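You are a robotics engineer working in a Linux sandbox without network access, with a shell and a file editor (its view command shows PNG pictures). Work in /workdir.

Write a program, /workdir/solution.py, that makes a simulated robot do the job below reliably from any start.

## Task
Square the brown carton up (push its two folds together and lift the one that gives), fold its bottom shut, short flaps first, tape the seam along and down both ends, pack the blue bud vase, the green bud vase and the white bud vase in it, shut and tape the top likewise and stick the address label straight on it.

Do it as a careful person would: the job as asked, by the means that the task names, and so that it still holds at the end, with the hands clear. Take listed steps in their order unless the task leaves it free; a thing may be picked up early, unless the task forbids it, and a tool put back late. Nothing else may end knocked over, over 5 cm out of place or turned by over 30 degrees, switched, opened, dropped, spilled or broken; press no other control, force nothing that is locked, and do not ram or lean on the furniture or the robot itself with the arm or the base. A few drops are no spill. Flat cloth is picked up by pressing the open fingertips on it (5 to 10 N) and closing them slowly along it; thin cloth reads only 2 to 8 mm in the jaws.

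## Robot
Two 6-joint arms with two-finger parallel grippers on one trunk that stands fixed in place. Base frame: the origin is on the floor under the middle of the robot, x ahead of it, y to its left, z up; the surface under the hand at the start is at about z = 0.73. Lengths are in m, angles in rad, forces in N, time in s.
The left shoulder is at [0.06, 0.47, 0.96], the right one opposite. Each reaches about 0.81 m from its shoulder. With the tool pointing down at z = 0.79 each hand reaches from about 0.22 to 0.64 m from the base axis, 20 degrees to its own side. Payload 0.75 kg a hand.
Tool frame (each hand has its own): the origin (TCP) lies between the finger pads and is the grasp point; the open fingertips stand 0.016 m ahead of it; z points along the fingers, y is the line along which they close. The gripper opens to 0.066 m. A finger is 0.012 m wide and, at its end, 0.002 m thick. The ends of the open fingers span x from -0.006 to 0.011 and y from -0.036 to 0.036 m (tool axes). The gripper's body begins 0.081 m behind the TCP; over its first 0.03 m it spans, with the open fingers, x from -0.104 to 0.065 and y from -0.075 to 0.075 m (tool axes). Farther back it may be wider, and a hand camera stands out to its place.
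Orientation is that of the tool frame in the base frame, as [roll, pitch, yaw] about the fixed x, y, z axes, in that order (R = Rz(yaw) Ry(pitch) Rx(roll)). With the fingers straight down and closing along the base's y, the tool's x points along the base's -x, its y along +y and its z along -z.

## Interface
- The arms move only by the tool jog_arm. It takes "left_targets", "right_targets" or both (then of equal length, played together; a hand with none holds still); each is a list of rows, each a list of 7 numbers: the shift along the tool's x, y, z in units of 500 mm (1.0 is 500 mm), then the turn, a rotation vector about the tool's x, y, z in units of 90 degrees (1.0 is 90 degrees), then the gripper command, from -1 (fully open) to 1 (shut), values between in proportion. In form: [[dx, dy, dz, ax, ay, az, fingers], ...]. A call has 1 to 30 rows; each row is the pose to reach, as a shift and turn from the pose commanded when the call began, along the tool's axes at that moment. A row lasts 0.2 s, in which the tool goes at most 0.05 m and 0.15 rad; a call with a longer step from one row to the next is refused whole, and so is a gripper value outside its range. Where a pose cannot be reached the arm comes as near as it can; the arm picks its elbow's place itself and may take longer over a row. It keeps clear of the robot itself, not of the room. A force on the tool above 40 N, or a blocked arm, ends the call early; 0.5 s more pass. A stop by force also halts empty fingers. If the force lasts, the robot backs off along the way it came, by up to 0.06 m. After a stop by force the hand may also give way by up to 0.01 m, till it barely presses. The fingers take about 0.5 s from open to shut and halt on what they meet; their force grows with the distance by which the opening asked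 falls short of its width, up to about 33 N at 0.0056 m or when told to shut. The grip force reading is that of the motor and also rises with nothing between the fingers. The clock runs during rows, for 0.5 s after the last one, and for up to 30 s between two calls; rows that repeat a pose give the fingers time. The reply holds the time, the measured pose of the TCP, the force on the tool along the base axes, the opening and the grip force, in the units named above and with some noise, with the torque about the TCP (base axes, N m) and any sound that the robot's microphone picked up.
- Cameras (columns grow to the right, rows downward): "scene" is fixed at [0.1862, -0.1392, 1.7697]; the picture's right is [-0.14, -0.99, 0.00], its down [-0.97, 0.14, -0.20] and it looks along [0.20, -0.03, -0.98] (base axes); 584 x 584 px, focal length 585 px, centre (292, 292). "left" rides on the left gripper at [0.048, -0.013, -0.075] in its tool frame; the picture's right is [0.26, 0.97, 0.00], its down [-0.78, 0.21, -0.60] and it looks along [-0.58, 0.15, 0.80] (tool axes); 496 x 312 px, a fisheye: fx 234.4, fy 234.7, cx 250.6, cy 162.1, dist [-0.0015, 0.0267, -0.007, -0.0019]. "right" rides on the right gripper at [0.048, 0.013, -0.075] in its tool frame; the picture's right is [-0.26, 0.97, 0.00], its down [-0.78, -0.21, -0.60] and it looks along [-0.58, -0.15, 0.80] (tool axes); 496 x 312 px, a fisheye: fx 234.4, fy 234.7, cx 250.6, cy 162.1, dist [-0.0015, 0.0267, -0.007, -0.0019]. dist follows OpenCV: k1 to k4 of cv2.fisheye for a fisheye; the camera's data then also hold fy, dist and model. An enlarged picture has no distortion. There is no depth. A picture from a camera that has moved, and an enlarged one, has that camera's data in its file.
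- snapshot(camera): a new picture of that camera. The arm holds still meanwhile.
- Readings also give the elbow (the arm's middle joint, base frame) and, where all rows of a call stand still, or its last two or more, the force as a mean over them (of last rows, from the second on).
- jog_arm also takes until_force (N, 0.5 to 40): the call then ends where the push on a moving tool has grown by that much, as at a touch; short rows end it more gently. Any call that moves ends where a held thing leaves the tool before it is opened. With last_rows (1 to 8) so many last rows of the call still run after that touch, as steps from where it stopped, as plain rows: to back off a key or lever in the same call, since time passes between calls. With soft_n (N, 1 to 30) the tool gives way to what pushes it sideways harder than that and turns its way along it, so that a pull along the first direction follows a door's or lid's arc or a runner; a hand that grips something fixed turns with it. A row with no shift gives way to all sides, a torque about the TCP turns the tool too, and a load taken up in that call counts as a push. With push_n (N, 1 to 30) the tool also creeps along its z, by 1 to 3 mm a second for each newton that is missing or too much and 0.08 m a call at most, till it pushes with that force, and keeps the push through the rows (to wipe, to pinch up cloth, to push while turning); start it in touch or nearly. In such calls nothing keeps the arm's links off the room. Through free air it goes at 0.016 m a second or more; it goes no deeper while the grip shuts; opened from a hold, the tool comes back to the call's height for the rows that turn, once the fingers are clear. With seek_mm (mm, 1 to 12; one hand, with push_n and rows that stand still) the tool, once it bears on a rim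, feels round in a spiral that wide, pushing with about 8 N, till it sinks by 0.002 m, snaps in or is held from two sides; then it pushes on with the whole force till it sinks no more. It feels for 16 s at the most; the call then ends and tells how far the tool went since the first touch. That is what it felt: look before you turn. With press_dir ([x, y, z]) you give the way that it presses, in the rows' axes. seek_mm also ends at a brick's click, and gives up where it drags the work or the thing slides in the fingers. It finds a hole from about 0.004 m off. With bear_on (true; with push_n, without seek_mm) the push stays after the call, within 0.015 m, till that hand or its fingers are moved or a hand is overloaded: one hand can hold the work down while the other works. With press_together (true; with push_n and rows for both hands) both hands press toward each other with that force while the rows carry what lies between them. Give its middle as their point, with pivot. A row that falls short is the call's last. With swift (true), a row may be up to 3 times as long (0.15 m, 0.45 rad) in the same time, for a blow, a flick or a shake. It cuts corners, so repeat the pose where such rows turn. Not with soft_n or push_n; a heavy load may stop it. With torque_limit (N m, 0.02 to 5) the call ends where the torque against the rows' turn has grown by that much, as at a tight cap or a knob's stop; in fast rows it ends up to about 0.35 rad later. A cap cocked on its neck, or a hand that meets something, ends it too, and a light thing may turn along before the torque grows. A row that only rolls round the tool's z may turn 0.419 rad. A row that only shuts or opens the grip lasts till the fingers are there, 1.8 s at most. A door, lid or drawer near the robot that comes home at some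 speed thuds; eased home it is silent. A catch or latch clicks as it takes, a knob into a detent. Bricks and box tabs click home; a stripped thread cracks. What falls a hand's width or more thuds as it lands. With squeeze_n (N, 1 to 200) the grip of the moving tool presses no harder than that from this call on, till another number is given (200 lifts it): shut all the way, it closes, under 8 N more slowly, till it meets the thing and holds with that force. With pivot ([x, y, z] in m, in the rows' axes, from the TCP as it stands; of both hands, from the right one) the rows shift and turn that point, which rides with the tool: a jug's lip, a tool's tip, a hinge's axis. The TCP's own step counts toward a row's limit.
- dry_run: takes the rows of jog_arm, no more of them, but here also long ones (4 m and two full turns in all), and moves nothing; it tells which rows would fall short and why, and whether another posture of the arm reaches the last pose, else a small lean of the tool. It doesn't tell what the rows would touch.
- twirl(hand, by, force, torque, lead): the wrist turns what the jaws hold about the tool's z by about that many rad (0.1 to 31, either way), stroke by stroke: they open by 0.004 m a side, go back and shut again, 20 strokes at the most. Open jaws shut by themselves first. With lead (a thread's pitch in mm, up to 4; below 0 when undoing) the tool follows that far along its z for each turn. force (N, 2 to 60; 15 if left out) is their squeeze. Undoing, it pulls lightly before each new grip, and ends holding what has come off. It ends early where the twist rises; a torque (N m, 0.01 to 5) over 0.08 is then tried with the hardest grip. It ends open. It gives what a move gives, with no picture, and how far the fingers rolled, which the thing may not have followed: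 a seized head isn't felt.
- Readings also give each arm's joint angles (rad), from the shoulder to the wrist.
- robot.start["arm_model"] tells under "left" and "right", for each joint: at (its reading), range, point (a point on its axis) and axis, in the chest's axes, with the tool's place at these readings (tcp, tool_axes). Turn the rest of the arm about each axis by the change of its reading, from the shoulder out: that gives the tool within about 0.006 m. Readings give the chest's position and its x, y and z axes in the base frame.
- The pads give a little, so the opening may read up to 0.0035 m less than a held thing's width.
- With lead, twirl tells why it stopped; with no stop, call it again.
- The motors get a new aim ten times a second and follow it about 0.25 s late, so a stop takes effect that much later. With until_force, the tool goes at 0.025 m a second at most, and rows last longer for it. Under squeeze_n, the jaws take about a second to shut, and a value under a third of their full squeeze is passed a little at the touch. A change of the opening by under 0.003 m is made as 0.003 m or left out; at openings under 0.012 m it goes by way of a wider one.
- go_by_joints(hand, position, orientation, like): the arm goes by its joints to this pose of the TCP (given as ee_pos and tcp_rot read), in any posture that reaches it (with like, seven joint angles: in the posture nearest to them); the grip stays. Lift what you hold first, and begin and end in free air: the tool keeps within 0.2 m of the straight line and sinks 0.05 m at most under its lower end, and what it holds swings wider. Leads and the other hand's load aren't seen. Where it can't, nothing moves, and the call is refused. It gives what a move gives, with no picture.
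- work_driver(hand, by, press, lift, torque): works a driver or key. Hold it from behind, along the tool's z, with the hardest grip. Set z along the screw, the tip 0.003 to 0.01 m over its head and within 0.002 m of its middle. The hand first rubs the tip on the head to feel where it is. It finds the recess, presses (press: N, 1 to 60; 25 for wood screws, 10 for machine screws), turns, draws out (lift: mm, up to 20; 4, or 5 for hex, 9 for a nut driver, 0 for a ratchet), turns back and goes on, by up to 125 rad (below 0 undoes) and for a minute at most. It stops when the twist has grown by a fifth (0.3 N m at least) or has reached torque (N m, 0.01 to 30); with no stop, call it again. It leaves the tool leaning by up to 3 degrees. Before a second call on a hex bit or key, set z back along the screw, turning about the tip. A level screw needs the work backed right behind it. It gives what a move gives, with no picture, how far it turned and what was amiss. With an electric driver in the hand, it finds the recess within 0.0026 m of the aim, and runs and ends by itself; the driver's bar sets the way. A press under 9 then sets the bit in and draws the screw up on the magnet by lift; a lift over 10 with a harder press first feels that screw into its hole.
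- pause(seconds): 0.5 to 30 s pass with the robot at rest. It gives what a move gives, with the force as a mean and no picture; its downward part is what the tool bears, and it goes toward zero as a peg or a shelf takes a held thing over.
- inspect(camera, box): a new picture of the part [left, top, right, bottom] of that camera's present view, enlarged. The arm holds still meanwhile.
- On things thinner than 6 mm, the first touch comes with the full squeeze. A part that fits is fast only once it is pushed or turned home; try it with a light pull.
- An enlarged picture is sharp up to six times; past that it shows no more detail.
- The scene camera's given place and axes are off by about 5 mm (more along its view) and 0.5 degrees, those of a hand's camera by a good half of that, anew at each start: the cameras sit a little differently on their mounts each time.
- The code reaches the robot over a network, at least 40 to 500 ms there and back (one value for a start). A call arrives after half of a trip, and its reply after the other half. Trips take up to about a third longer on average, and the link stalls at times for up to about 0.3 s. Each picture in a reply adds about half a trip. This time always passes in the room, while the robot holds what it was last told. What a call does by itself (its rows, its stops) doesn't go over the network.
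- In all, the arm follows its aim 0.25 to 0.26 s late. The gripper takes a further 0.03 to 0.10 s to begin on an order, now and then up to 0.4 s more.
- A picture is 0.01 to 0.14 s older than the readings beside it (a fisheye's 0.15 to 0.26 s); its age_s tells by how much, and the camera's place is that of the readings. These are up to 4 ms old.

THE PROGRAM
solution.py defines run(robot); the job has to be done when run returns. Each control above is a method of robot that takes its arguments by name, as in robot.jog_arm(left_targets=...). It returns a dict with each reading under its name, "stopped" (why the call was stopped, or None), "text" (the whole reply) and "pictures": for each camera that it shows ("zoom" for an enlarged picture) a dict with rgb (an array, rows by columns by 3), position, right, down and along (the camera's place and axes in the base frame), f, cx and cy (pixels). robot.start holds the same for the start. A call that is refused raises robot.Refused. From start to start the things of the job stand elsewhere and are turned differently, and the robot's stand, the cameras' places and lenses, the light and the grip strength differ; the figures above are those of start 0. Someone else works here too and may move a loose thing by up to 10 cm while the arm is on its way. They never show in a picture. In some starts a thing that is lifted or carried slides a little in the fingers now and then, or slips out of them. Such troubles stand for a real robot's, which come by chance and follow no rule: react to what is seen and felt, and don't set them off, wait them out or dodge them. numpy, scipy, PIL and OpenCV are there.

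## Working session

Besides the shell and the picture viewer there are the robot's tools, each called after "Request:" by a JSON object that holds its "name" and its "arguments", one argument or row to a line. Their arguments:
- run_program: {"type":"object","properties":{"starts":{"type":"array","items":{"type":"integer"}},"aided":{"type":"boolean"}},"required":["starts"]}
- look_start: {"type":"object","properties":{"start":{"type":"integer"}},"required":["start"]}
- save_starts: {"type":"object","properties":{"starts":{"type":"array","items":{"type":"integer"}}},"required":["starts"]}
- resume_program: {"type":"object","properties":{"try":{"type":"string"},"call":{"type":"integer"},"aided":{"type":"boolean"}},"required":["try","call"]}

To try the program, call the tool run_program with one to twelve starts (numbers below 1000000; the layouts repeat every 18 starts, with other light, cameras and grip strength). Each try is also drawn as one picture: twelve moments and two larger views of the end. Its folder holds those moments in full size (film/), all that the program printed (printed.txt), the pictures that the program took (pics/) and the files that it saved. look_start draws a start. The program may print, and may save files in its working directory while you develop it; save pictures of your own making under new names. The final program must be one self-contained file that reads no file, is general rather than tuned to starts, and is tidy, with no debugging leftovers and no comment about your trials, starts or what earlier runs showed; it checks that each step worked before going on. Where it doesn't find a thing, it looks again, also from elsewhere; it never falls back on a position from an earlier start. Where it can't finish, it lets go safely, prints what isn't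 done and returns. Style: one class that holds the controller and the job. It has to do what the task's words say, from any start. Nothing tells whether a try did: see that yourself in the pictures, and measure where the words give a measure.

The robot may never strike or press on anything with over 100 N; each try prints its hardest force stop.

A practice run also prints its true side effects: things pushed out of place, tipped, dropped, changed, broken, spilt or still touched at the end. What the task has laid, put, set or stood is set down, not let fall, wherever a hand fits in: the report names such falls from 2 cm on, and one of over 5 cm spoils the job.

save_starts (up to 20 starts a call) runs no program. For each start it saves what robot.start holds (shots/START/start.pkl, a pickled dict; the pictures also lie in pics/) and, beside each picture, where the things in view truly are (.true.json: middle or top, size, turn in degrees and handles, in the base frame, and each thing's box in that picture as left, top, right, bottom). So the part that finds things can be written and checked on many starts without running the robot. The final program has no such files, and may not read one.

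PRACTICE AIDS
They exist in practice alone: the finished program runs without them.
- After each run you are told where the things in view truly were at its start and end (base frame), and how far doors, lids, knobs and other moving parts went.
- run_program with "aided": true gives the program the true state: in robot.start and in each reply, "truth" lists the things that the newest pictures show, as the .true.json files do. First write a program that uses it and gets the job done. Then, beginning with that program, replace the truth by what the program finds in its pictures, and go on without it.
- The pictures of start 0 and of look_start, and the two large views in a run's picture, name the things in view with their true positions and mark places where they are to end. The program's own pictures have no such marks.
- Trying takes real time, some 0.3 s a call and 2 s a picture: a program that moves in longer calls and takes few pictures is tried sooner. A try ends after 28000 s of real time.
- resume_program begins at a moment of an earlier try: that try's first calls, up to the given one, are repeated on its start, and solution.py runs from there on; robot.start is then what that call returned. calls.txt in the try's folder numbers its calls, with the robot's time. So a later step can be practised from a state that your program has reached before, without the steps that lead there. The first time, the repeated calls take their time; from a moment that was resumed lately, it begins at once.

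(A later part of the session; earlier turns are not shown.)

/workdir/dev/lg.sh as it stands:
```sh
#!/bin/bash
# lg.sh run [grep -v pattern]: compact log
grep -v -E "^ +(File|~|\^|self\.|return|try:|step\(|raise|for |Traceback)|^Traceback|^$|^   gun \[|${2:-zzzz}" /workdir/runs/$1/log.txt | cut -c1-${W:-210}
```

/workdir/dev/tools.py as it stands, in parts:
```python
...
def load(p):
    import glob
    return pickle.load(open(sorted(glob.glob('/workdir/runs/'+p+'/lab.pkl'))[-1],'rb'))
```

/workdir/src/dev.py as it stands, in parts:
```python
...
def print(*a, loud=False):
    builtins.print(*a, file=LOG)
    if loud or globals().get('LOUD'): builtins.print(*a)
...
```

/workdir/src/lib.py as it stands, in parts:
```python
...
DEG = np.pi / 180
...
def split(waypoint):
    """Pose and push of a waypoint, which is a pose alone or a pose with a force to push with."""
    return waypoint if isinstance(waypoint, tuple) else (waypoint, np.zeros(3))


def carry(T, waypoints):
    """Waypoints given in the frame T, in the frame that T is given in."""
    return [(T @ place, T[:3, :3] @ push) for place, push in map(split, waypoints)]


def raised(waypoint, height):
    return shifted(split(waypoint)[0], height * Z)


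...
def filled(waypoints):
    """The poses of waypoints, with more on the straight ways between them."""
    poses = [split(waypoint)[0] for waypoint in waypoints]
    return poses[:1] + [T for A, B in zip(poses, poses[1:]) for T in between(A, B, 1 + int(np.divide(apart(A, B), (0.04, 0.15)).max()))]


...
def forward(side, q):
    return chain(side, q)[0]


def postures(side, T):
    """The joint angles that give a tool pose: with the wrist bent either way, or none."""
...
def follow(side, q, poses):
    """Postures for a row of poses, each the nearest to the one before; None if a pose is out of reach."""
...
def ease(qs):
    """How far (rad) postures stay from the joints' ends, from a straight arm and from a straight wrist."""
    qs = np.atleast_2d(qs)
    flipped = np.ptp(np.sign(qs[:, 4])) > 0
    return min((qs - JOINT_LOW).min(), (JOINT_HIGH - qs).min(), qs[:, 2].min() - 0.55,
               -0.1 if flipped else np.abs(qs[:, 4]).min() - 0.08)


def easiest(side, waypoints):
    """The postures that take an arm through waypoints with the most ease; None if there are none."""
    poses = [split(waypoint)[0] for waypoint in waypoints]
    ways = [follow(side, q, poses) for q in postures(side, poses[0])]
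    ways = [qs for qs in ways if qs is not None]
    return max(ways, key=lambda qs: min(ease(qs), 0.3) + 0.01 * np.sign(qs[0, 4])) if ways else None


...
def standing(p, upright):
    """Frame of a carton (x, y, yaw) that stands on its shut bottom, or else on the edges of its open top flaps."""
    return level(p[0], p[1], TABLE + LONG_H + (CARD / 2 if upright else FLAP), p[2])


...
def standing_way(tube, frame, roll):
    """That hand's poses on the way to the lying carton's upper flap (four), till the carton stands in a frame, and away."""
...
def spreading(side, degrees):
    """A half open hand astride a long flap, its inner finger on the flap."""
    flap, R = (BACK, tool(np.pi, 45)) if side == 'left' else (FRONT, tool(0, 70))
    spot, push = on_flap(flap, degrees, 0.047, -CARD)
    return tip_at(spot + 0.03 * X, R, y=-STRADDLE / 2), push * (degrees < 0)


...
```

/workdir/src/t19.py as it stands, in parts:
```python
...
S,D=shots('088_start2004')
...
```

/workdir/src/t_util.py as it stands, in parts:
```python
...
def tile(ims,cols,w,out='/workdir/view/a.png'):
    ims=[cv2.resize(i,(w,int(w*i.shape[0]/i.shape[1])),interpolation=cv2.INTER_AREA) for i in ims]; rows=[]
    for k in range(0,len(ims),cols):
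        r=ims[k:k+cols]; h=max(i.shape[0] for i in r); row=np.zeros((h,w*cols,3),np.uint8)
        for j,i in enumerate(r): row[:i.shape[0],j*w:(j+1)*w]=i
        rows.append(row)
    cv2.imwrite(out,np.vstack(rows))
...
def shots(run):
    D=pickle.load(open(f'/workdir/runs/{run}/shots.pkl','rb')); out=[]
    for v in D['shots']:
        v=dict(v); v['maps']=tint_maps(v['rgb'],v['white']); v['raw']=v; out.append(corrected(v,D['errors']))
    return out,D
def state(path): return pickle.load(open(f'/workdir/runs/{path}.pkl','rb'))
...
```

Request:
{"name": "run_program", "arguments": {
  "starts": [3018,3019,3020,3021,3022,3023],
  "aided": true
}}

```text
start 3018: the program ran to its end; ended at 337 s after 215 calls; force stops 0; side effects: none; picture: runs/100_start3018/film.png
truly, at the start (base frame, m): brown carton middle [0.361, -0.284, 0.732], turned -46.0 degrees; bud vase middle [0.359, -0.016, 0.777], turned -98.0 degrees; brown carton inside top [0.331, -0.313, 0.798], turned -46.0 degrees; bud vase middle [0.364, 0.08, 0.777], turned -98.0 degrees; bud vase middle [0.28, 0.039, 0.777], turned -98.0 degrees; address label middle [0.491, -0.092, 0.805], turned -92.0 degrees; brown carton left bottom flap middle [0.281, -0.312, 0.738], turned to 0.0 degrees (shut 90.0, open 0.0); brown carton front bottom flap middle [0.303, -0.34, 0.732], turned to 0.1 degrees (shut 90.0, open 0.0); brown carton left wall middle [0.337, -0.258, 0.738], turned to 2.0 degrees (shut 90.0, open 0.0); brown carton back bottom flap middle [0.392, -0.434, 0.74], turned to 0.0 degrees (shut 90.0, open 0.0); brown carton back wall middle [0.451, -0.378, 0.74], turned to 178.0 degrees (shut 90.0, open 0.0); brown carton left top flap middle [0.393, -0.205, 0.738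], turned to 0.0 degrees (shut 90.0, open 0.0); brown carton front top flap middle [0.42, -0.228, 0.732], turned to 0.0 degrees (shut 90.0, open 0.0); vase board middle [0.323, 0.038, 0.736], turned 82.0 degrees; brown carton back top flap middle [0.51, -0.321, 0.74], turned to -0.2 degrees (shut 90.0, open 0.0); label feeder middle [0.523, -0.093, 0.767], turned -92.0 degrees
truly, at the end (base frame, m): brown carton middle [0.348, -0.275, 0.844], turned -37.0 degrees; bud vase middle [0.364, 0.022, 0.777], turned -98.0 degrees; brown carton inside top [0.388, -0.221, 0.886], turned -37.0 degrees; bud vase middle [0.371, 0.118, 0.777], turned -99.0 degrees; bud vase middle [0.286, 0.077, 0.777], turned -98.0 degrees; address label middle [0.491, -0.092, 0.805], turned -92.0 degrees; brown carton left bottom flap middle [0.306, -0.16, 0.921], turned to -0.0 degrees (shut 90.0, open 0.0); brown carton front bottom flap middle [0.348, -0.274, 0.925], turned to 0.2 degrees (shut 90.0, open 0.0); brown carton left wall middle [0.306, -0.16, 0.844], turned to 89.5 degrees (shut 90.0, open 0.0); brown carton left top flap middle [0.306, -0.16, 0.767], turned to -0.0 degrees (shut 90.0, open 0.0); brown carton back bottom flap middle [0.43, -0.166, 0.925], turned to -4.5 degrees (shut 90.0, open 0.0); brown carton front top flap middle [0.348, -0.274, 0.763], turned to 1.4 degrees (shut 90.0, open 0.0); brown carton back wall middle [0.428, -0.168, 0.844], turned to 90.5 degrees (shut 90.0, open 0.0); brown carton right bottom flap middle [0.47, -0.282, 0.921], turned to 0.0 degrees (shut 90.0, open 0.0); brown carton right wall middle [0.47, -0.282, 0.844], turned to 89.5 degrees (shut 90.0, open 0.0); vase board middle [0.329, 0.076, 0.736], turned 82.0 degrees
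truly, parts that move: brown carton left bottom flap turns from 90 (shut) to 0 (open) degrees: 0 at the start, 0 to 0 on the way, -0 at the end; brown carton front bottom flap turns from 90 (shut) to 0 (open) degrees: 0.1 at the start, 0.1 to 0.2 on the way, 0.2 at the end; brown carton left wall turns from 90 (shut) to 0 (open) degrees: 2 at the start, 2 to 135 on the way, 89.5 at the end; brown carton back bottom flap turns from 90 (shut) to 0 (open) degrees: 0 at the start, -20.7 to 0 on the way, -4.5 at the end; brown carton back wall turns from 90 (shut) to 0 (open) degrees: 178 at the start, 45 to 178 on the way, 90.5 at the end; brown carton left top flap turns from 90 (shut) to 0 (open) degrees: 0 at the start, 0 to 0 on the way, -0 at the end; brown carton front top flap turns from 90 (shut) to 0 (open) degrees: 0 at the start, 0 to 1.7 on the way, 1.4 at the end; brown carton back top flap turns from 90 (shut) to 0 (open) degrees: -0.2 at the start, -0.3 to 1 on the way, 1 at the end
TROUBLE 3 call 183 <run_path>.Trouble: the left arm cannot reach the work
TROUBLE 3 call 197 <run_path>.Trouble: the left arm cannot reach the work
TROUBLE 3 call 211 <run_path>.Trouble: the left arm cannot reach the work
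end 336.2 calls 215 real 284 step 3

start 3019: the program ran to its end; ended at 781 s after 494 calls; force stops 0; side effects: none; picture: runs/100_start3019/film.png
truly, at the start (base frame, m): brown carton middle [0.443, -0.182, 0.732], turned -98.0 degrees; bud vase middle [0.311, 0.107, 0.777], turned 106.0 degrees; brown carton inside top [0.401, -0.176, 0.798], turned -98.0 degrees; bud vase middle [0.346, 0.017, 0.777], turned 106.0 degrees; bud vase middle [0.406, 0.09, 0.777], turned 106.0 degrees; address label middle [0.527, 0.005, 0.805], turned -84.0 degrees; vase board middle [0.366, 0.073, 0.736], turned -74.0 degrees; brown carton back wall middle [0.425, -0.311, 0.74], turned to 178.0 degrees (shut 90.0, open 0.0); brown carton back bottom flap middle [0.345, -0.3, 0.74], turned to 0.0 degrees (shut 90.0, open 0.0); brown carton back top flap middle [0.506, -0.321, 0.74], turned to 0.0 degrees (shut 90.0, open 0.0); brown carton left wall middle [0.447, -0.147, 0.738], turned to 2.0 degrees (shut 90.0, open 0.0); brown carton front bottom flap middle [0.362, -0.171, 0.732], turned to 0.0 degrees (shut 90.0, open 0.0); brown carton left bottom flap middle [0.371, -0.137, 0.738], turned to 0.0 degrees (shut 90.0, open 0.0); brown carton front top flap middle [0.523, -0.193, 0.732], turned to 0.0 degrees (shut 90.0, open 0.0); brown carton left top flap middle [0.524, -0.157, 0.738], turned to 0.0 degrees (shut 90.0, open 0.0); label feeder middle [0.559, 0.008, 0.767], turned -84.0 degrees
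truly, at the end (base frame, m): brown carton middle [0.264, -0.099, 0.78], turned 65.0 degrees; bud vase middle [0.302, 0.14, 0.777], turned 106.0 degrees; brown carton inside top [0.325, -0.127, 0.738], turned 65.0 degrees; bud vase middle [0.336, 0.05, 0.777], turned 106.0 degrees; bud vase middle [0.396, 0.123, 0.777], turned 106.0 degrees; address label middle [0.527, 0.005, 0.805], turned -84.0 degrees; brown carton left top flap middle [0.282, -0.218, 0.857], turned to -0.0 degrees (shut 90.0, open 0.0); brown carton front top flap middle [0.26, -0.097, 0.861], turned to -8.3 degrees (shut 90.0, open 0.0); brown carton left wall middle [0.282, -0.217, 0.78], turned to 88.2 degrees (shut 90.0, open 0.0); brown carton back top flap middle [0.386, -0.152, 0.861], turned to 0.9 degrees (shut 90.0, open 0.0); brown carton left bottom flap middle [0.295, -0.187, 0.736], turned to 89.8 degrees (shut 90.0, open 0.0); brown carton back wall middle [0.387, -0.152, 0.78], turned to 91.8 degrees (shut 90.0, open 0.0); brown carton right top flap middle [0.369, -0.033, 0.857], turned to 0.1 degrees (shut 90.0, open 0.0); brown carton front bottom flap middle [0.294, -0.113, 0.732], turned to 90.2 degrees (shut 90.0, open 0.0); brown carton back bottom flap middle [0.357, -0.138, 0.732], turned to 90.1 degrees (shut 90.0, open 0.0); vase board middle [0.356, 0.106, 0.736], turned -74.0 degrees
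truly, parts that move: brown carton back wall turns from 90 (shut) to 0 (open) degrees: 178 at the start, 45 to 178 on the way, 91.8 at the end; brown carton back bottom flap turns from 90 (shut) to 0 (open) degrees: 0 at the start, -23.2 to 90.4 on the way, 90.1 at the end; brown carton back top flap turns from 90 (shut) to 0 (open) degrees: 0 at the start, -1.1 to 5.5 on the way, 0.9 at the end; brown carton left wall turns from 90 (shut) to 0 (open) degrees: 2 at the start, 2 to 135 on the way, 88.2 at the end; brown carton front bottom flap turns from 90 (shut) to 0 (open) degrees: 0 at the start, -25.7 to 90.4 on the way, 90.2 at the end; brown carton left bottom flap turns from 90 (shut) to 0 (open) degrees: 0 at the start, 0 to 141.4 on the way, 89.8 at the end; brown carton front top flap turns from 90 (shut) to 0 (open) degrees: 0 at the start, -22.6 to 2.2 on the way, -8.3 at the end; brown carton left top flap turns from 90 (shut) to 0 (open) degrees: 0 at the start, 0 to 0.1 on the way, -0 at the end
TROUBLE 6 call 455 <run_path>.Trouble: an arm fell short of a pose
TROUBLE 6 call 474 <run_path>.Trouble: the standing carton was not found
TROUBLE 6 call 488 <run_path>.Trouble: the standing carton was not found
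end 781.1 calls 492 real 617 step 6

start 3020: the program ran to its end; ended at 1521 s after 928 calls; force stops 0; side effects: parcel label is still touched; picture: runs/100_start3020/film.png
truly, at the start (base frame, m): bud vase middle [0.329, 0.086, 0.777], turned 81.0 degrees; brown carton inside top [0.441, -0.211, 0.798], turned -85.0 degrees; bud vase middle [0.323, -0.01, 0.777], turned 81.0 degrees; bud vase middle [0.408, 0.031, 0.777], turned 81.0 degrees; address label middle [0.535, 0.09, 0.805], turned -59.0 degrees; brown carton left bottom flap middle [0.403, -0.179, 0.738], turned to 0.0 degrees (shut 90.0, open 0.0); brown carton front bottom flap middle [0.402, -0.214, 0.732], turned to 0.0 degrees (shut 90.0, open 0.0); brown carton left wall middle [0.48, -0.172, 0.738], turned to 2.0 degrees (shut 90.0, open 0.0); brown carton back bottom flap middle [0.413, -0.343, 0.74], turned to 0.0 degrees (shut 90.0, open 0.0); vase board middle [0.365, 0.032, 0.736], turned -99.0 degrees; brown carton left top flap middle [0.557, -0.166, 0.738], turned to 0.0 degrees (shut 90.0, open 0.0); brown carton back wall middle [0.494, -0.337, 0.74], turned to 178.0 degrees (shut 90.0, open 0.0); brown carton front top flap middle [0.564, -0.201, 0.732], turned to 0.0 degrees (shut 90.0, open 0.0); brown carton back top flap middle [0.575, -0.33, 0.74], turned to 0.0 degrees (shut 90.0, open 0.0); label feeder middle [0.562, 0.107, 0.767], turned -59.0 degrees; red tape gun middle [0.435, -0.504, 0.759], turned -9.0 degrees
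truly, at the end (base frame, m): brown carton middle [0.442, -0.117, 0.78], turned -40.0 degrees; address label middle [0.174, 0.245, 0.951], turned 114.0 degrees; brown carton back top flap middle [0.38, -0.196, 0.828], turned to 90.1 degrees (shut 90.0, open 0.0); brown carton left top flap middle [0.348, -0.125, 0.824], turned to 90.0 degrees (shut 90.0, open 0.0); brown carton back wall middle [0.358, -0.222, 0.78], turned to 90.9 degrees (shut 90.0, open 0.0); brown carton left wall middle [0.322, -0.105, 0.78], turned to 89.1 degrees (shut 90.0, open 0.0); brown carton front top flap middle [0.421, -0.143, 0.828], turned to 90.4 degrees (shut 90.0, open 0.0); brown carton right top flap middle [0.453, -0.213, 0.824], turned to 90.0 degrees (shut 90.0, open 0.0); vase board middle [0.371, 0.071, 0.736], turned -99.0 degrees; brown carton right wall middle [0.479, -0.234, 0.78], turned to 89.1 degrees (shut 90.0, open 0.0)
truly, parts that move: brown carton left bottom flap turns from 90 (shut) to 0 (open) degrees: 0 at the start, 0 to 140.7 on the way, 89.7 at the end; brown carton front bottom flap turns from 90 (shut) to 0 (open) degrees: 0 at the start, -23.4 to 90.5 on the way, 90 at the end; brown carton left wall turns from 90 (shut) to 0 (open) degrees: 2 at the start, 2 to 135 on the way, 89.1 at the end; brown carton back bottom flap turns from 90 (shut) to 0 (open) degrees: 0 at the start, -24 to 90.6 on the way, 90 at the end; brown carton left top flap turns from 90 (shut) to 0 (open) degrees: 0 at the start, 0 to 138.8 on the way, 90 at the end; brown carton back wall turns from 90 (shut) to 0 (open) degrees: 178 at the start, 45 to 178 on the way, 90.9 at the end; brown carton front top flap turns from 90 (shut) to 0 (open) degrees: 0 at the start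, -24.7 to 90.4 on the way, 90.4 at the end; brown carton back top flap turns from 90 (shut) to 0 (open) degrees: 0 at the start, -25.6 to 90.4 on the way, 90.1 at the end
TROUBLE 13 call 853 <run_path>.Trouble: the right arm cannot change its posture
TROUBLE 13 call 887 <run_path>.Trouble: the label was not found
TROUBLE 13 call 918 <run_path>.Trouble: the label was not found
end 1520.4 calls 923 real 1100 step 13

start 3021: the program ran to its end; ended at 1555 s after 915 calls; force stops 0; side effects: none; picture: runs/100_start3021/film.png
truly, at the start (base frame, m): brown carton middle [0.435, -0.218, 0.732], turned -91.0 degrees; bud vase middle [0.379, 0.144, 0.777], turned 8.0 degrees; brown carton inside top [0.393, -0.217, 0.798], turned -91.0 degrees; bud vase middle [0.285, 0.123, 0.777], turned 8.0 degrees; bud vase middle [0.348, 0.053, 0.777], turned 8.0 degrees; address label middle [0.496, 0.048, 0.805], turned -96.0 degrees; brown carton left bottom flap middle [0.358, -0.182, 0.738], turned to 0.0 degrees (shut 90.0, open 0.0); brown carton front bottom flap middle [0.354, -0.217, 0.732], turned to 0.0 degrees (shut 90.0, open 0.0); brown carton left wall middle [0.436, -0.183, 0.738], turned to 2.0 degrees (shut 90.0, open 0.0); brown carton back bottom flap middle [0.352, -0.347, 0.74], turned to 0.0 degrees (shut 90.0, open 0.0); brown carton back wall middle [0.433, -0.348, 0.74], turned to 178.0 degrees (shut 90.0, open 0.0); brown carton left top flap middle [0.513, -0.184, 0.738], turned to 0.0 degrees (shut 90.0, open 0.0); brown carton front top flap middle [0.516, -0.219, 0.732], turned to 0.0 degrees (shut 90.0, open 0.0); brown carton back top flap middle [0.515, -0.349, 0.74], turned to 0.0 degrees (shut 90.0, open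 0.0); vase board middle [0.337, 0.095, 0.736], turned -172.0 degrees; label feeder middle [0.528, 0.045, 0.767], turned -96.0 degrees
truly, at the end (base frame, m): brown carton middle [0.443, -0.108, 0.78], turned -40.0 degrees; address label middle [0.423, -0.136, 0.83], turned -129.0 degrees; brown carton back top flap middle [0.379, -0.186, 0.828], turned to 89.8 degrees (shut 90.0, open 0.0); brown carton left top flap middle [0.348, -0.116, 0.824], turned to 90.0 degrees (shut 90.0, open 0.0); brown carton back wall middle [0.358, -0.212, 0.78], turned to 90.7 degrees (shut 90.0, open 0.0); brown carton left wall middle [0.322, -0.095, 0.78], turned to 89.3 degrees (shut 90.0, open 0.0); brown carton front top flap middle [0.422, -0.134, 0.828], turned to 90.4 degrees (shut 90.0, open 0.0); vase board middle [0.333, 0.129, 0.736], turned -172.0 degrees; brown carton right top flap middle [0.453, -0.204, 0.824], turned to 90.0 degrees (shut 90.0, open 0.0); brown carton left bottom flap middle [0.348, -0.116, 0.735], turned to 89.6 degrees (shut 90.0, open 0.0); brown carton right wall middle [0.479, -0.225, 0.78], turned to 89.3 degrees (shut 90.0, open 0.0)
truly, parts that move: brown carton left bottom flap turns from 90 (shut) to 0 (open) degrees: 0 at the start, 0 to 139.5 on the way, 89.6 at the end; brown carton front bottom flap turns from 90 (shut) to 0 (open) degrees: 0 at the start, -25.8 to 90.5 on the way, 90 at the end; brown carton left wall turns from 90 (shut) to 0 (open) degrees: 2 at the start, 2 to 135 on the way, 89.3 at the end; brown carton back bottom flap turns from 90 (shut) to 0 (open) degrees: 0 at the start, -23.1 to 90.6 on the way, 90 at the end; brown carton back wall turns from 90 (shut) to 0 (open) degrees: 178 at the start,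 45 to 178 on the way, 90.7 at the end; brown carton left top flap turns from 90 (shut) to 0 (open) degrees: 0 at the start, 0 to 137.8 on the way, 90 at the end; brown carton front top flap turns from 90 (shut) to 0 (open) degrees: 0 at the start, -24.7 to 90.4 on the way, 90.4 at the end; brown carton back top flap turns from 90 (shut) to 0 (open) degrees: 0 at the start, -26.4 to 90.4 on the way, 89.8 at the end
end 1554.7 calls 915 real 1121 step 13

start 3022: the program ran to its end; ended at 1113 s after 686 calls; force stops 0; side effects: none; picture: runs/100_start3022/film.png
truly, at the start (base frame, m): bud vase middle [0.313, 0.179, 0.777], turned 133.0 degrees; brown carton inside top [0.422, -0.09, 0.798], turned -125.0 degrees; bud vase middle [0.384, 0.114, 0.777], turned 133.0 degrees; bud vase middle [0.405, 0.206, 0.777], turned 133.0 degrees; address label middle [0.55, 0.105, 0.805], turned -88.0 degrees; vase board middle [0.377, 0.173, 0.736], turned -47.0 degrees; label feeder middle [0.582, 0.106, 0.767], turned -88.0 degrees; brown carton left bottom flap middle [0.413, -0.041, 0.738], turned to 0.0 degrees (shut 90.0, open 0.0); brown carton front bottom flap middle [0.39, -0.067, 0.732], turned to 0.0 degrees (shut 90.0, open 0.0); brown carton back bottom flap middle [0.316, -0.174, 0.74], turned to 0.0 degrees (shut 90.0, open 0.0); brown carton left wall middle [0.477, -0.085, 0.738], turned to 2.0 degrees (shut 90.0, open 0.0); brown carton back wall middle [0.383, -0.221, 0.74], turned to 178.0 degrees (shut 90.0, open 0.0); brown carton left top flap middle [0.54, -0.129, 0.738], turned to 0.0 degrees (shut 90.0, open 0.0); brown carton front top flap middle [0.524, -0.16, 0.732], turned to 0.0 degrees (shut 90.0, open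 0.0); brown carton back top flap middle [0.45, -0.267, 0.74], turned to 0.0 degrees (shut 90.0, open 0.0)
truly, at the end (base frame, m): brown carton middle [0.432, -0.117, 0.78], turned -39.0 degrees; bud vase middle [0.386, -0.204, 0.77], turned -64.0 degrees; brown carton inside top [0.39, -0.169, 0.738], turned -39.0 degrees; bud vase middle [0.429, -0.153, 0.77], turned 122.0 degrees; bud vase middle [0.309, 0.026, 0.765], turned 154.0 degrees; address label middle [0.55, 0.105, 0.805], turned -88.0 degrees; brown carton back top flap middle [0.346, -0.227, 0.861], turned to -10.4 degrees (shut 90.0, open 0.0); brown carton left top flap middle [0.311, -0.106, 0.857], turned to -0.0 degrees (shut 90.0, open 0.0); brown carton back wall middle [0.349, -0.222, 0.78], turned to 90.8 degrees (shut 90.0, open 0.0); brown carton left wall middle [0.311, -0.106, 0.78], turned to 89.2 degrees (shut 90.0, open 0.0); brown carton front top flap middle [0.435, -0.112, 0.861], turned to -10.4 degrees (shut 90.0, open 0.0); brown carton left bottom flap middle [0.337, -0.127, 0.736], turned to 89.8 degrees (shut 90.0, open 0.0); brown carton right top flap middle [0.47, -0.233, 0.857], turned to 0.0 degrees (shut 90.0, open 0.0); brown carton back bottom flap middle [0.37, -0.197, 0.732], turned to 90.1 degrees (shut 90.0, open 0.0); vase board middle [0.377, 0.173, 0.736], turned -47.0 degrees; brown carton front bottom flap middle [0.411, -0.143, 0.732], turned to 90.2 degrees (shut 90.0, open 0.0)
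truly, parts that move: brown carton left bottom flap turns from 90 (shut) to 0 (open) degrees: 0 at the start, 0 to 139.8 on the way, 89.8 at the end; brown carton front bottom flap turns from 90 (shut) to 0 (open) degrees: 0 at the start, -24.4 to 90.4 on the way, 90.2 at the end; brown carton back bottom flap turns from 90 (shut) to 0 (open) degrees: 0 at the start, -26.9 to 90.4 on the way, 90.1 at the end; brown carton left wall turns from 90 (shut) to 0 (open) degrees: 2 at the start, 2 to 135 on the way, 89.2 at the end; brown carton back wall turns from 90 (shut) to 0 (open) degrees: 178 at the start, 45 to 178 on the way, 90.8 at the end; brown carton left top flap turns from 90 (shut) to 0 (open) degrees: 0 at the start, 0 to 0 on the way, -0 at the end; brown carton front top flap turns from 90 (shut) to 0 (open) degrees: 0 at the start, -23 to 2.3 on the way, -10.4 at the end; brown carton back top flap turns from 90 (shut) to 0 (open) degrees: 0 at the start, -23.9 to 0.7 on the way, -10.4 at the end
TROUBLE 10 call 625 <run_path>.Trouble: the white vase has been moved
TROUBLE 10 call 655 <run_path>.Trouble: the white vase has been moved
TROUBLE 10 call 681 <run_path>.Trouble: the white vase has been moved
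end 1113.0 calls 686 real 768 step 10

start 3023: the program ran to its end; ended at 1070 s after 737 calls; force stops 0; side effects: none; picture: runs/100_start3023/film.png
truly, at the start (base frame, m): bud vase middle [0.439, 0.109, 0.777], turned -94.0 degrees; brown carton inside top [0.438, -0.252, 0.798], turned -77.0 degrees; bud vase middle [0.437, 0.205, 0.777], turned -94.0 degrees; bud vase middle [0.356, 0.158, 0.777], turned -94.0 degrees; address label middle [0.589, 0.016, 0.805], turned -88.0 degrees; brown carton left bottom flap middle [0.396, -0.226, 0.738], turned to 0.0 degrees (shut 90.0, open 0.0); brown carton front bottom flap middle [0.4, -0.261, 0.732], turned to 0.0 degrees (shut 90.0, open 0.0); brown carton left wall middle [0.472, -0.209, 0.738], turned to 2.0 degrees (shut 90.0, open 0.0); vase board middle [0.399, 0.16, 0.736], turned 86.0 degrees; brown carton back bottom flap middle [0.429, -0.388, 0.74], turned to 0.0 degrees (shut 90.0, open 0.0); brown carton left top flap middle [0.547, -0.192, 0.738], turned to 0.0 degrees (shut 90.0, open 0.0); brown carton front top flap middle [0.559, -0.225, 0.732], turned to 0.0 degrees (shut 90.0, open 0.0); brown carton back wall middle [0.508, -0.37, 0.74], turned to 178.0 degrees (shut 90.0, open 0.0); brown carton back top flap middle [0.587, -0.352, 0.74], turned to 0.0 degrees (shut 90.0, open 0.0)
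truly, at the end (base frame, m): brown carton middle [0.443, -0.121, 0.78], turned -40.0 degrees; bud vase middle [0.44, -0.156, 0.771], turned 0.0 degrees; bud vase middle [0.343, 0.015, 0.765], turned -61.0 degrees; address label middle [0.589, 0.016, 0.805], turned -88.0 degrees; brown carton back top flap middle [0.355, -0.228, 0.861], turned to -8.6 degrees (shut 90.0, open 0.0); brown carton left top flap middle [0.322, -0.107, 0.857], turned to -0.0 degrees (shut 90.0, open 0.0); brown carton back wall middle [0.358, -0.224, 0.78], turned to 90.7 degrees (shut 90.0, open 0.0); brown carton left wall middle [0.322, -0.107, 0.78], turned to 89.3 degrees (shut 90.0, open 0.0); brown carton front top flap middle [0.447, -0.116, 0.861], turned to -11.0 degrees (shut 90.0, open 0.0); brown carton right top flap middle [0.479, -0.238, 0.857], turned to 0.0 degrees (shut 90.0, open 0.0); brown carton left bottom flap middle [0.348, -0.128, 0.736], turned to 90.0 degrees (shut 90.0, open 0.0); brown carton back bottom flap middle [0.38, -0.199, 0.732], turned to 90.2 degrees (shut 90.0, open 0.0); vase board middle [0.399, 0.16, 0.736], turned 86.0 degrees; brown carton right wall middle [0.479, -0.238, 0.78], turned to 89.3 degrees (shut 90.0, open 0.0); brown carton right bottom flap middle [0.453, -0.217, 0.736], turned to 89.9 degrees (shut 90.0, open 0.0)
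truly, parts that move: brown carton left bottom flap turns from 90 (shut) to 0 (open) degrees: 0 at the start, 0 to 140.4 on the way, 90 at the end; brown carton front bottom flap turns from 90 (shut) to 0 (open) degrees: 0 at the start, -22.1 to 90.6 on the way, 90.3 at the end; brown carton left wall turns from 90 (shut) to 0 (open) degrees: 2 at the start, 2 to 135 on the way, 89.3 at the end; brown carton back bottom flap turns from 90 (shut) to 0 (open) degrees: 0 at the start, -23.3 to 90.6 on the way, 90.2 at the end; brown carton left top flap turns from 90 (shut) to 0 (open) degrees: 0 at the start, 0 to 0 on the way, -0 at the end; brown carton front top flap turns from 90 (shut) to 0 (open) degrees: 0 at the start, -24.3 to 1.7 on the way, -11 at the end; brown carton back wall turns from 90 (shut) to 0 (open) degrees: 178 at the start, 45 to 178 on the way, 90.7 at the end; brown carton back top flap turns from 90 (shut) to 0 (open) degrees: 0 at the start, -20.8 to 0.5 on the way, -8.6 at the end
TROUBLE 10 call 679 <run_path>.Trouble: the white vase has been moved
TROUBLE 10 call 706 <run_path>.Trouble: the white vase has been moved
TROUBLE 10 call 732 <run_path>.Trouble: the white vase has been moved
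end 1070.3 calls 737 real 795 step 10
```

```bash
cd /workdir; W=200 dev/lg.sh 100_start3018 | sed -n '/STEP 2/,$p' | head -30; echo ======; W=220 dev/lg.sh 100_start3019 | sed -n '/STEP 6/,$p' | head -24; echo =====; W=220 dev/lg.sh 100_start3020 | sed -n '/STEP 13/,$p' | head -24; grep -B14 "cannot change" runs/100_start3020/log.txt | grep -v "^ *[~^]" | tail -12 | cut -c1-150
```

```text
STEP 2 standing the carton
   site [ 0.39  -0.22   2.513] [0.029 0.086 0.012 0.025 0.012 0.014 0.017 0.011 0.01  0.01  0.048 0.04  0.027 0.038 0.044]
   pinch 0.0035 [np.float64(0.01710906732347374), np.float64(-0.011052856854877514)]
   box [ 0.391 -0.22 ] [143.235  90.807   2.07    5.079   1.065  -4.012] 0.891832229580574
 [292] after: bbf=-4.5 bw=90.5 fbf=0.2 ftf=1.4 lbf=-0.0 ltf=-0.0 lw=89.5 rbf=0.0 rw=89.5 box [ 0.388 -0.221  0.844] yaw -36.7 z [-0.  0. -1.]
MARK m3 call 172 t 293.8
STEP 3 spreading the bottom flaps
   box [ 0.391 -0.22 ] [143.229  90.926   2.057   4.05    1.025  -3.88 ] 0.9153674832962138
Trouble with spreading the bottom flaps: the left arm cannot reach the work.
TROUBLE 3 call 183 <run_path>.Trouble: the left arm cannot reach the work
    frame = self.bring({side: [spreading(side, leans[side] + 18), spreading(side, -28)] for side in SIDES}, STRADDLE)
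<run_path>.Trouble: the left arm cannot reach the work
   l [0.183 0.251 0.983] e[0 1 0] F[ 3 -8  1] r [ 0.166 -0.245  0.984] e[0 0 0] F[-5 -9 -4]
 [306] trouble: bbf=-4.5 bw=90.5 fbf=0.2 ftf=1.4 lbf=-0.0 ltf=-0.0 lw=89.5 rbf=0.0 rw=89.5 box [ 0.388 -0.221  0.844] yaw -36.7 z [-0.  0. -1.]
  things [('bud vase', [0.364, 0.022, 0.777], 0), ('bud vase', [0.371, 0.118, 0.777], 0), ('bud vase', [0.286, 0.077, 0.777], 0), ('address label', [0.491, -0.092, 0.805], 0), ('vase board', [0.329, 0
   box [ 0.39 -0.22] [143.212  91.179   2.481   2.899   0.841  -3.835] 0.9223946784922394
Trouble with spreading the bottom flaps: the left arm cannot reach the work.
TROUBLE 3 call 197 <run_path>.Trouble: the left arm cannot reach the work
    frame = self.bring({side: [spreading(side, leans[side] + 18), spreading(side, -28)] for side in SIDES}, STRADDLE)
<run_path>.Trouble: the left arm cannot reach the work
   l [0.182 0.251 0.982] e[ 0  2 -1] F[ 3 -7  1] r [ 0.166 -0.245  0.984] e[0 0 0] F[-5 -8 -5]
 [320] trouble: bbf=-4.5 bw=90.5 fbf=0.2 ftf=1.4 lbf=-0.0 ltf=-0.0 lw=89.5 rbf=0.0 rw=89.5 box [ 0.388 -0.221  0.844] yaw -36.7 z [-0.  0. -1.]
  things [('bud vase', [0.364, 0.022, 0.777], 0), ('bud vase', [0.371, 0.118, 0.777], 0), ('bud vase', [0.286, 0.077, 0.777], 0), ('address label', [0.491, -0.092, 0.805], 0), ('vase board', [0.329, 0
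   box [ 0.39 -0.22] [143.149  91.033   2.134   3.906   0.818  -3.744] 0.9111617312072893
Trouble with spreading the bottom flaps: the left arm cannot reach the work.
TROUBLE 3 call 211 <run_path>.Trouble: the left arm cannot reach the work
    frame = self.bring({side: [spreading(side, leans[side] + 18), spreading(side, -28)] for side in SIDES}, STRADDLE)
<run_path>.Trouble: the left arm cannot reach the work
   l [0.182 0.251 0.983] e[0 2 0] F[ 3 -8  1] r [ 0.167 -0.245  0.983] e[ 0  0 -1] F[-6 -8 -5]
 [334] trouble: bbf=-4.5 bw=90.5 fbf=0.2 ftf=1.4 lbf=-0.0 ltf=-0.0 lw=89.5 rbf=0.0 rw=89.5 box [ 0.388 -0.221  0.844] yaw -36.7 z [-0.  0. -1.]
======
STEP 6 turning the carton over
   box [ 0.4   -0.175] [142.149  88.467  89.877  88.755  90.191  85.779] 0.7640692640692641
   still [0.904 0.423] [ 0.541 -0.28   0.     0.     0.     0.186] 0.7007874015748031
   tube [ 0.461 -0.095] [-39.778  92.835] 0.8830845771144279
   pinch 0.0034 [np.float64(-0.01065970802442835), np.float64(0.011457056227088008)]
   >> 453 ["right hand out of reach, approached as far as the arm can: row 3 (row 3: the arm can't take that pose from this posture; short by 0.01 m and 0.087 rad"]
Trouble with turning the carton over: an arm fell short of a pose.
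TROUBLE 6 call 455 <run_path>.Trouble: an arm fell short of a pose
    super().play(orders, *a, **k); self.jot(orders, 'jog')
<run_path>.Trouble: an arm fell short of a pose
   l [0.175 0.257 0.985] e[-1  1  2] F[ 1 -4  0] r [ 0.417 -0.134  0.898] e[ 4  7 22] F[1 3 7]
 [746] trouble: btf=1.2 bw=91.7 fbf=90.2 ftf=-14.0 lbf=89.9 ltf=0.1 lw=88.3 rbf=89.9 rtf=0.0 rw=88.3 box [ 0.458 -0.092  0.807] yaw -38.5 z [-0.61 -0.77  0.2 ]
  things [('bud vase', [0.302, 0.14, 0.777], 0), ('bud vase', [0.336, 0.05, 0.777], 0), ('bud vase', [0.396, 0.123, 0.777], 0), ('address label', [0.527, 0.005, 0.805], 0)]
   refused go_by_joints it found no way there; nothing moved
   refused go_by_joints it found no way there; nothing moved
   box [ 0.336 -0.154] [159.85   85.645  89.629  88.755  90.191  85.615] 0.11648351648351649
Trouble with turning the carton over: the standing carton was not found.
TROUBLE 6 call 474 <run_path>.Trouble: the standing carton was not found
<run_path>.Trouble: the standing carton was not found
   l [0.174 0.256 0.983] e[-1  1  0] F[ 4 -8  0] r [ 0.175 -0.248  0.986] e[ 1 -1  1] F[5 9 4]
 [767] trouble: bbf=90.1 btf=0.9 bw=91.8 fbf=90.2 ftf=-8.3 lbf=89.8 ltf=-0.0 lw=88.2 rtf=0.1 box [ 0.325 -0.125  0.78 ] yaw 65.5 z [0. 0. 1.]
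  things [('bud vase', [0.302, 0.14, 0.777], 0), ('bud vase', [0.336, 0.05, 0.777], 0), ('bud vase', [0.396, 0.123, 0.777], 0), ('address label', [0.527, 0.005, 0.805], 0), ('vase board', [0.356, 0.106, 0.736], 0)]
   box [ 0.332 -0.067] [156.66   88.767  89.877  88.755  90.191  84.596] 0.1089866156787763
Trouble with turning the carton over: the standing carton was not found.
=====
STEP 13 sticking the label on
   box [ 0.4   -0.167] [140.902  90.609  89.448  84.709  90.203  84.699] 0.8429423459244533
   hold 15 48
  shut l [0.505 0.075 0.817] e[1 1 1] F[  5 -10  -5] r [ 0.166 -0.247  0.987] e[1 2 1] F[-2 -4 -2]
   still [ 1.059 -0.181] [-0.39   0.331  0.     0.     0.     0.   ] 0.9026548672566371
   label [-2.808  4.015 -2.314 -2.562 -0.231] 0.5735294117647058
   refused go_by_joints it found no way there; nothing moved
   refused go_by_joints it found no way there; nothing moved
   refused go_by_joints it found no way there; nothing moved
   refused go_by_joints it found no way there; nothing moved
   refused go_by_joints it found no way there; nothing moved
Trouble with sticking the label on: the right arm cannot change its posture.
TROUBLE 13 call 853 <run_path>.Trouble: the right arm cannot change its posture
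^^^^^^^^^^^^^^^^^^
    (self.ferry if self.load[side].name else self.swing)(side, station)
  [Previous line repeated 1 more time]
<run_path>.Trouble: the right arm cannot change its posture
   l [ 0.42  -0.139  0.905] e[ 1  1 -7] F[-1  0  3] r [ 0.437 -0.2    0.893] e[ 1 -1  0] F[-12  -6  -2]
 [1384] trouble: bbf=90.0 btf=90.1 bw=90.9 fbf=90.0 ftf=90.4 lbf=89.7 ltf=90.0 lw=89.1 rtf=90.0 rw=89.1 box [ 0.4   -0.169  0.78 ] yaw -39.2 z [ 0. -0.  1.]
  things [('bud vase', [0.391, -0.203, 0.77], 4), ('bud vase', [0.439, -0.152, 0.77], 7), ('bud vase', [0.386, -0.152, 0.77], 7), ('address label', [0.436, -0.153, 0.876], 56)]
   box [ 0.4   -0.167] [140.968  90.627  88.897  80.273  90.622  82.315] 0.8622881355932204
Trouble with sticking the label on: the label was not found.
TROUBLE 13 call 887 <run_path>.Trouble: the label was not found
<run_path>.Trouble: the label was not found
  File "solution.py", line 1220, in travel
    (self.ferry if self.load[side].name else self.swing)(side, station)
  File "solution.py", line 1201, in swing
    self.swing(side, stop, halvings - 1)
  File "solution.py", line 1201, in swing
    self.swing(side, stop, halvings - 1)
  File "solution.py", line 1201, in swing
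    self.swing(side, stop, halvings - 1)
  [Previous line repeated 1 more time]
  File "solution.py", line 1199, in swing
    raise Trouble(f'the {side} arm cannot change its posture')
<run_path>.Trouble: the right arm cannot change its posture
```

```bash
cd /workdir/src && cat > t33.py <<'E'
from t_util import *
d=state('100_start3018/m3'); F=standing(d['box'],False)
way=carry(F,[raised(spreading('left',14),0.06),spreading('left',14),spreading('left',-28)])
for q0 in postures('left',split(way[0])[0]):
    qs=follow('left',q0,filled(way)); print(qs, ease(qs))
print('3019'); D=pickle.load(open('/workdir/runs/100_start3019/shots.pkl','rb')); print(D['errors'][18:24]/DEG)
tube=np.array([0.461,-0.095,-39.778*DEG,92.8*DEG]); d=state('100_start3019/m6')
for roll in (-90,90):
    w=standing_way(tube,standing(d['site'],True),roll); qs=easiest('right',filled(w)); print(roll,ease(qs)); print(qs[::3])
L=[l for l in D['log'] if l[0]=='right' and 'turning' in l[5]]
for l in L[-40:]:
    if l[2][0]!=0: print(l[1],l[2],l[3][0]) if abs(forward('right',l[2])[2,3]-0.9)<0.06 else None
E
python3 t33.py; grep -n -B3 -A6 "^853\|^85[0-2]" ../runs/100_start3020/calls.txt | cut -c1-330 | head -20
```

```text
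3019
[ 0.819  0.025 -0.264 -1.12  -0.673  1.502]
-90 -0.10659708024428349
[[ 0.613 -0.051  2.439 -0.701 -0.358 -1.036]
 [ 0.637  0.234  2.399 -0.397 -0.562 -1.352]
 [ 0.67   0.184  2.211 -0.83  -0.221 -0.881]
 [ 0.71   0.188  1.778 -3.02  -0.696  1.329]
 [ 0.739  0.456  1.232 -3.126 -1.341  1.415]
 [ 0.754  0.734  0.867 -3.158 -1.65   1.417]
 [ 0.749  0.669  1.116 -3.146 -1.386  1.413]]
90 0.11541913340934164
[[ 0.613 -0.051  2.439  2.441  0.358 -1.036]
 [ 0.637  0.234  2.399  2.745  0.562 -1.352]
 [ 0.67   0.184  2.211  2.312  0.221 -0.881]
 [ 0.71   0.188  1.778  0.122  0.696  1.329]
 [ 0.739  0.456  1.232  0.016  1.341  1.415]
 [ 0.754  0.734  0.867 -0.017  1.65   1.417]
 [ 0.749  0.669  1.116 -0.005  1.386  1.413]]
joints [ 0.105  0.517  1.513  0.73   1.438 -2.122] [ 0.106  0.516  1.517  0.722  1.431 -2.12 ]
jog [ 0.105  0.56   1.548  0.737  1.374 -2.173] [ 0.106  0.564  1.545  0.731  1.373 -2.171]
jog [ 0.108  0.627  1.55   0.738  1.33  -2.215] [ 0.108  0.628  1.546  0.739  1.329 -2.218]
jog [ 0.126  0.593  1.599  0.752  1.3   -2.224] [ 0.13   0.601  1.597  0.752  1.299 -2.222]
jog [ 0.129  0.586  1.614  0.759  1.29  -2.206] [ 0.138  0.593  1.613  0.762  1.282 -2.214]
jog [ 0.183  0.593  1.426  0.747  1.396 -2.044] [ 0.192  0.59   1.427  0.749  1.391 -2.048]
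jog [ 0.223  0.733  1.314  0.768  1.351 -2.051] [ 0.232  0.739  1.314  0.766  1.341 -2.045]
jog [ 0.187  0.663  1.164  0.731  1.529 -1.918] [ 0.186  0.667  1.161  0.732  1.537 -1.927]
jog [ 0.185  0.658  1.162  0.73   1.529 -1.92 ] [ 0.186  0.667  1.161  0.732  1.537 -1.927]
joints [-0.03   0.489  1.424  0.7    1.463 -2.772] [-0.03   0.489  1.43   0.702  1.461 -2.774]
joints [ 0.714  0.087  1.97  -0.094  1.138 -0.55 ] [ 0.712  0.09   1.968 -0.091  1.14  -0.558]
joints [ 1.456 -0.309  2.506 -0.887  0.819  1.662] [ 1.455 -0.309  2.505 -0.884  0.82   1.659]
joints [ 0.597 -0.047  2.443  2.468  0.374 -1.066] [ 0.601 -0.051  2.444  2.465  0.369 -1.066]
jog [ 0.6    0.183  2.494  2.766  0.616 -1.401] [ 0.601  0.186  2.492  2.755  0.615 -1.39 ]
jog [ 0.642  0.26   2.314  2.752  0.515 -1.342] [ 0.644  0.257  2.31   2.753  0.504 -1.344]
jog [ 0.644  0.243  2.307  2.759  0.508 -1.344] [ 0.644  0.257  2.31   2.753  0.504 -1.344]
joints [ 0.649  0.223  2.292  2.74   0.503 -1.33 ] [ 0.644  0.257  2.31   2.753  0.504 -1.344]
847-847 1377.6 s go_by_joints
848-848 1378.8 s pause
849-849 1378.9 s snapshot
850:850 1380.8 s jog_arm
851:851 1382.1 s go_by_joints
852:852 1383.2 s go_by_joints
853:853 1384.4 s go_by_joints
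854-854 1384.6 s inspect
855-855 1386.9 s jog_arm
856-856 1389.3 s jog_arm
857-857 1394.2 s jog_arm
858-858 1395.8 s go_by_joints
859-859 1396.6 s jog_arm
```

```bash
cd /workdir && W=200 dev/lg.sh 100_start3022 | sed -n '/STEP 10/,$p' | head -16; W=200 dev/lg.sh 100_start3023 | sed -n '/STEP 10/,$p' | head -12; cd src; cat > t34.py <<'E'
from t_util import *
ims=[]
for run,calls in (('100_start3022',(625,655)),('100_start3023',(679,706))):
    V,D=shots(run)
    for c in calls:
        W=[v for v in V if c-6<=v['call']<=c and v['camera']=='right']
        for v in W[-1:]:
            print(v['call'],[(t['centre']) for t in v['truth'] if t['name']=='bud vase'])
            ims+=[np.ascontiguousarray(v['rgb'][:,:,::-1]),cv2.cvtColor((np.nan_to_num(v['maps']['white'])*255).astype(np.uint8),cv2.COLOR_GRAY2BGR),cv2.cvtColor((np.nan_to_num(v['maps']['brown'],nan=0.3)*255).astype(np.uint8),cv2.COLOR_GRAY2BGR)]
tile(ims,3,496)
E
python3 t34.py
```

```text
STEP 10 packing the white vase
   box [ 0.4   -0.165] [142.024  90.566   1.379 -11.294   1.179  -7.88 ] 0.8586278586278586
   relay [0.315 0.03  0.73 ] 0.026858407346410207
   vase white [-1.424  0.223  0.   ]
   vase white [-0.166  0.282  0.   ]
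   neck 0.0196
   vase white [2.352 0.027 0.   ]
Trouble with packing the white vase: the white vase has been moved.
TROUBLE 10 call 625 <run_path>.Trouble: the white vase has been moved
<run_path>.Trouble: the white vase has been moved
   l [0.167 0.254 0.983] e[-1  3 -2] F[ 2 -6  0] r [0.317 0.027 0.81 ] e[ 0 -2 -3] F[0 4 4]
 [1042] trouble: bbf=90.1 btf=-10.4 bw=90.8 fbf=90.2 ftf=-10.4 lbf=89.8 ltf=-0.0 lw=89.2 rbf=89.8 box [ 0.391 -0.169  0.78 ] yaw -38.5 z [-0.  0.  1.]
  things [('bud vase', [0.386, -0.204, 0.77], 6), ('bud vase', [0.429, -0.153, 0.77], 7), ('bud vase', [0.309, 0.026, 0.765], 0), ('address label', [0.55, 0.105, 0.805], 0), ('vase board', [0.377, 0.1
   box [ 0.4   -0.165] [142.038  90.477   1.349 -11.344   1.309  -7.926] 0.8630705394190872
   vase white [1.62  3.531 0.   ]
Trouble with packing the white vase: the white vase has been moved.
STEP 10 packing the white vase
   box [ 0.405 -0.172] [140.603  90.987  -0.266  -8.641   1.109  -9.774] 0.858
   relay [0.345 0.015 0.73 ] 0.01866584913090004
   vase white [ 0.11 -0.36  0.  ]
   vase white [-0.166  0.435  0.   ]
   neck 0.0196
Trouble with packing the white vase: the white vase has been moved.
TROUBLE 10 call 679 <run_path>.Trouble: the white vase has been moved
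<run_path>.Trouble: the white vase has been moved
   l [0.172 0.246 0.982] e[-2  2 -2] F[ 4 -7  0] r [0.344 0.014 0.847] e[-1  1  2] F[-13 -20  -1]
 [1012] trouble: bbf=90.2 btf=-8.6 bw=90.7 fbf=90.3 ftf=-11.0 lbf=90.0 ltf=-0.0 lw=89.3 rbf=89.9 box [ 0.4   -0.172  0.78 ] yaw -39.7 z [-0.  0.  1.]
  things [('bud vase', [0.395, -0.21, 0.77], 7), ('bud vase', [0.44, -0.156, 0.771], 7), ('bud vase', [0.343, 0.015, 0.765], 0), ('address label', [0.589, 0.016, 0.805], 0), ('vase board', [0.399, 0.1
625 [[0.386, -0.204, 0.77], [0.429, -0.153, 0.77], [0.309, 0.026, 0.765]]
655 [[0.386, -0.204, 0.77], [0.429, -0.153, 0.77], [0.309, 0.026, 0.765]]
679 [[0.395, -0.21, 0.77], [0.44, -0.156, 0.771], [0.343, 0.015, 0.765]]
706 [[0.395, -0.21, 0.77], [0.44, -0.156, 0.771], [0.343, 0.015, 0.765]]
```

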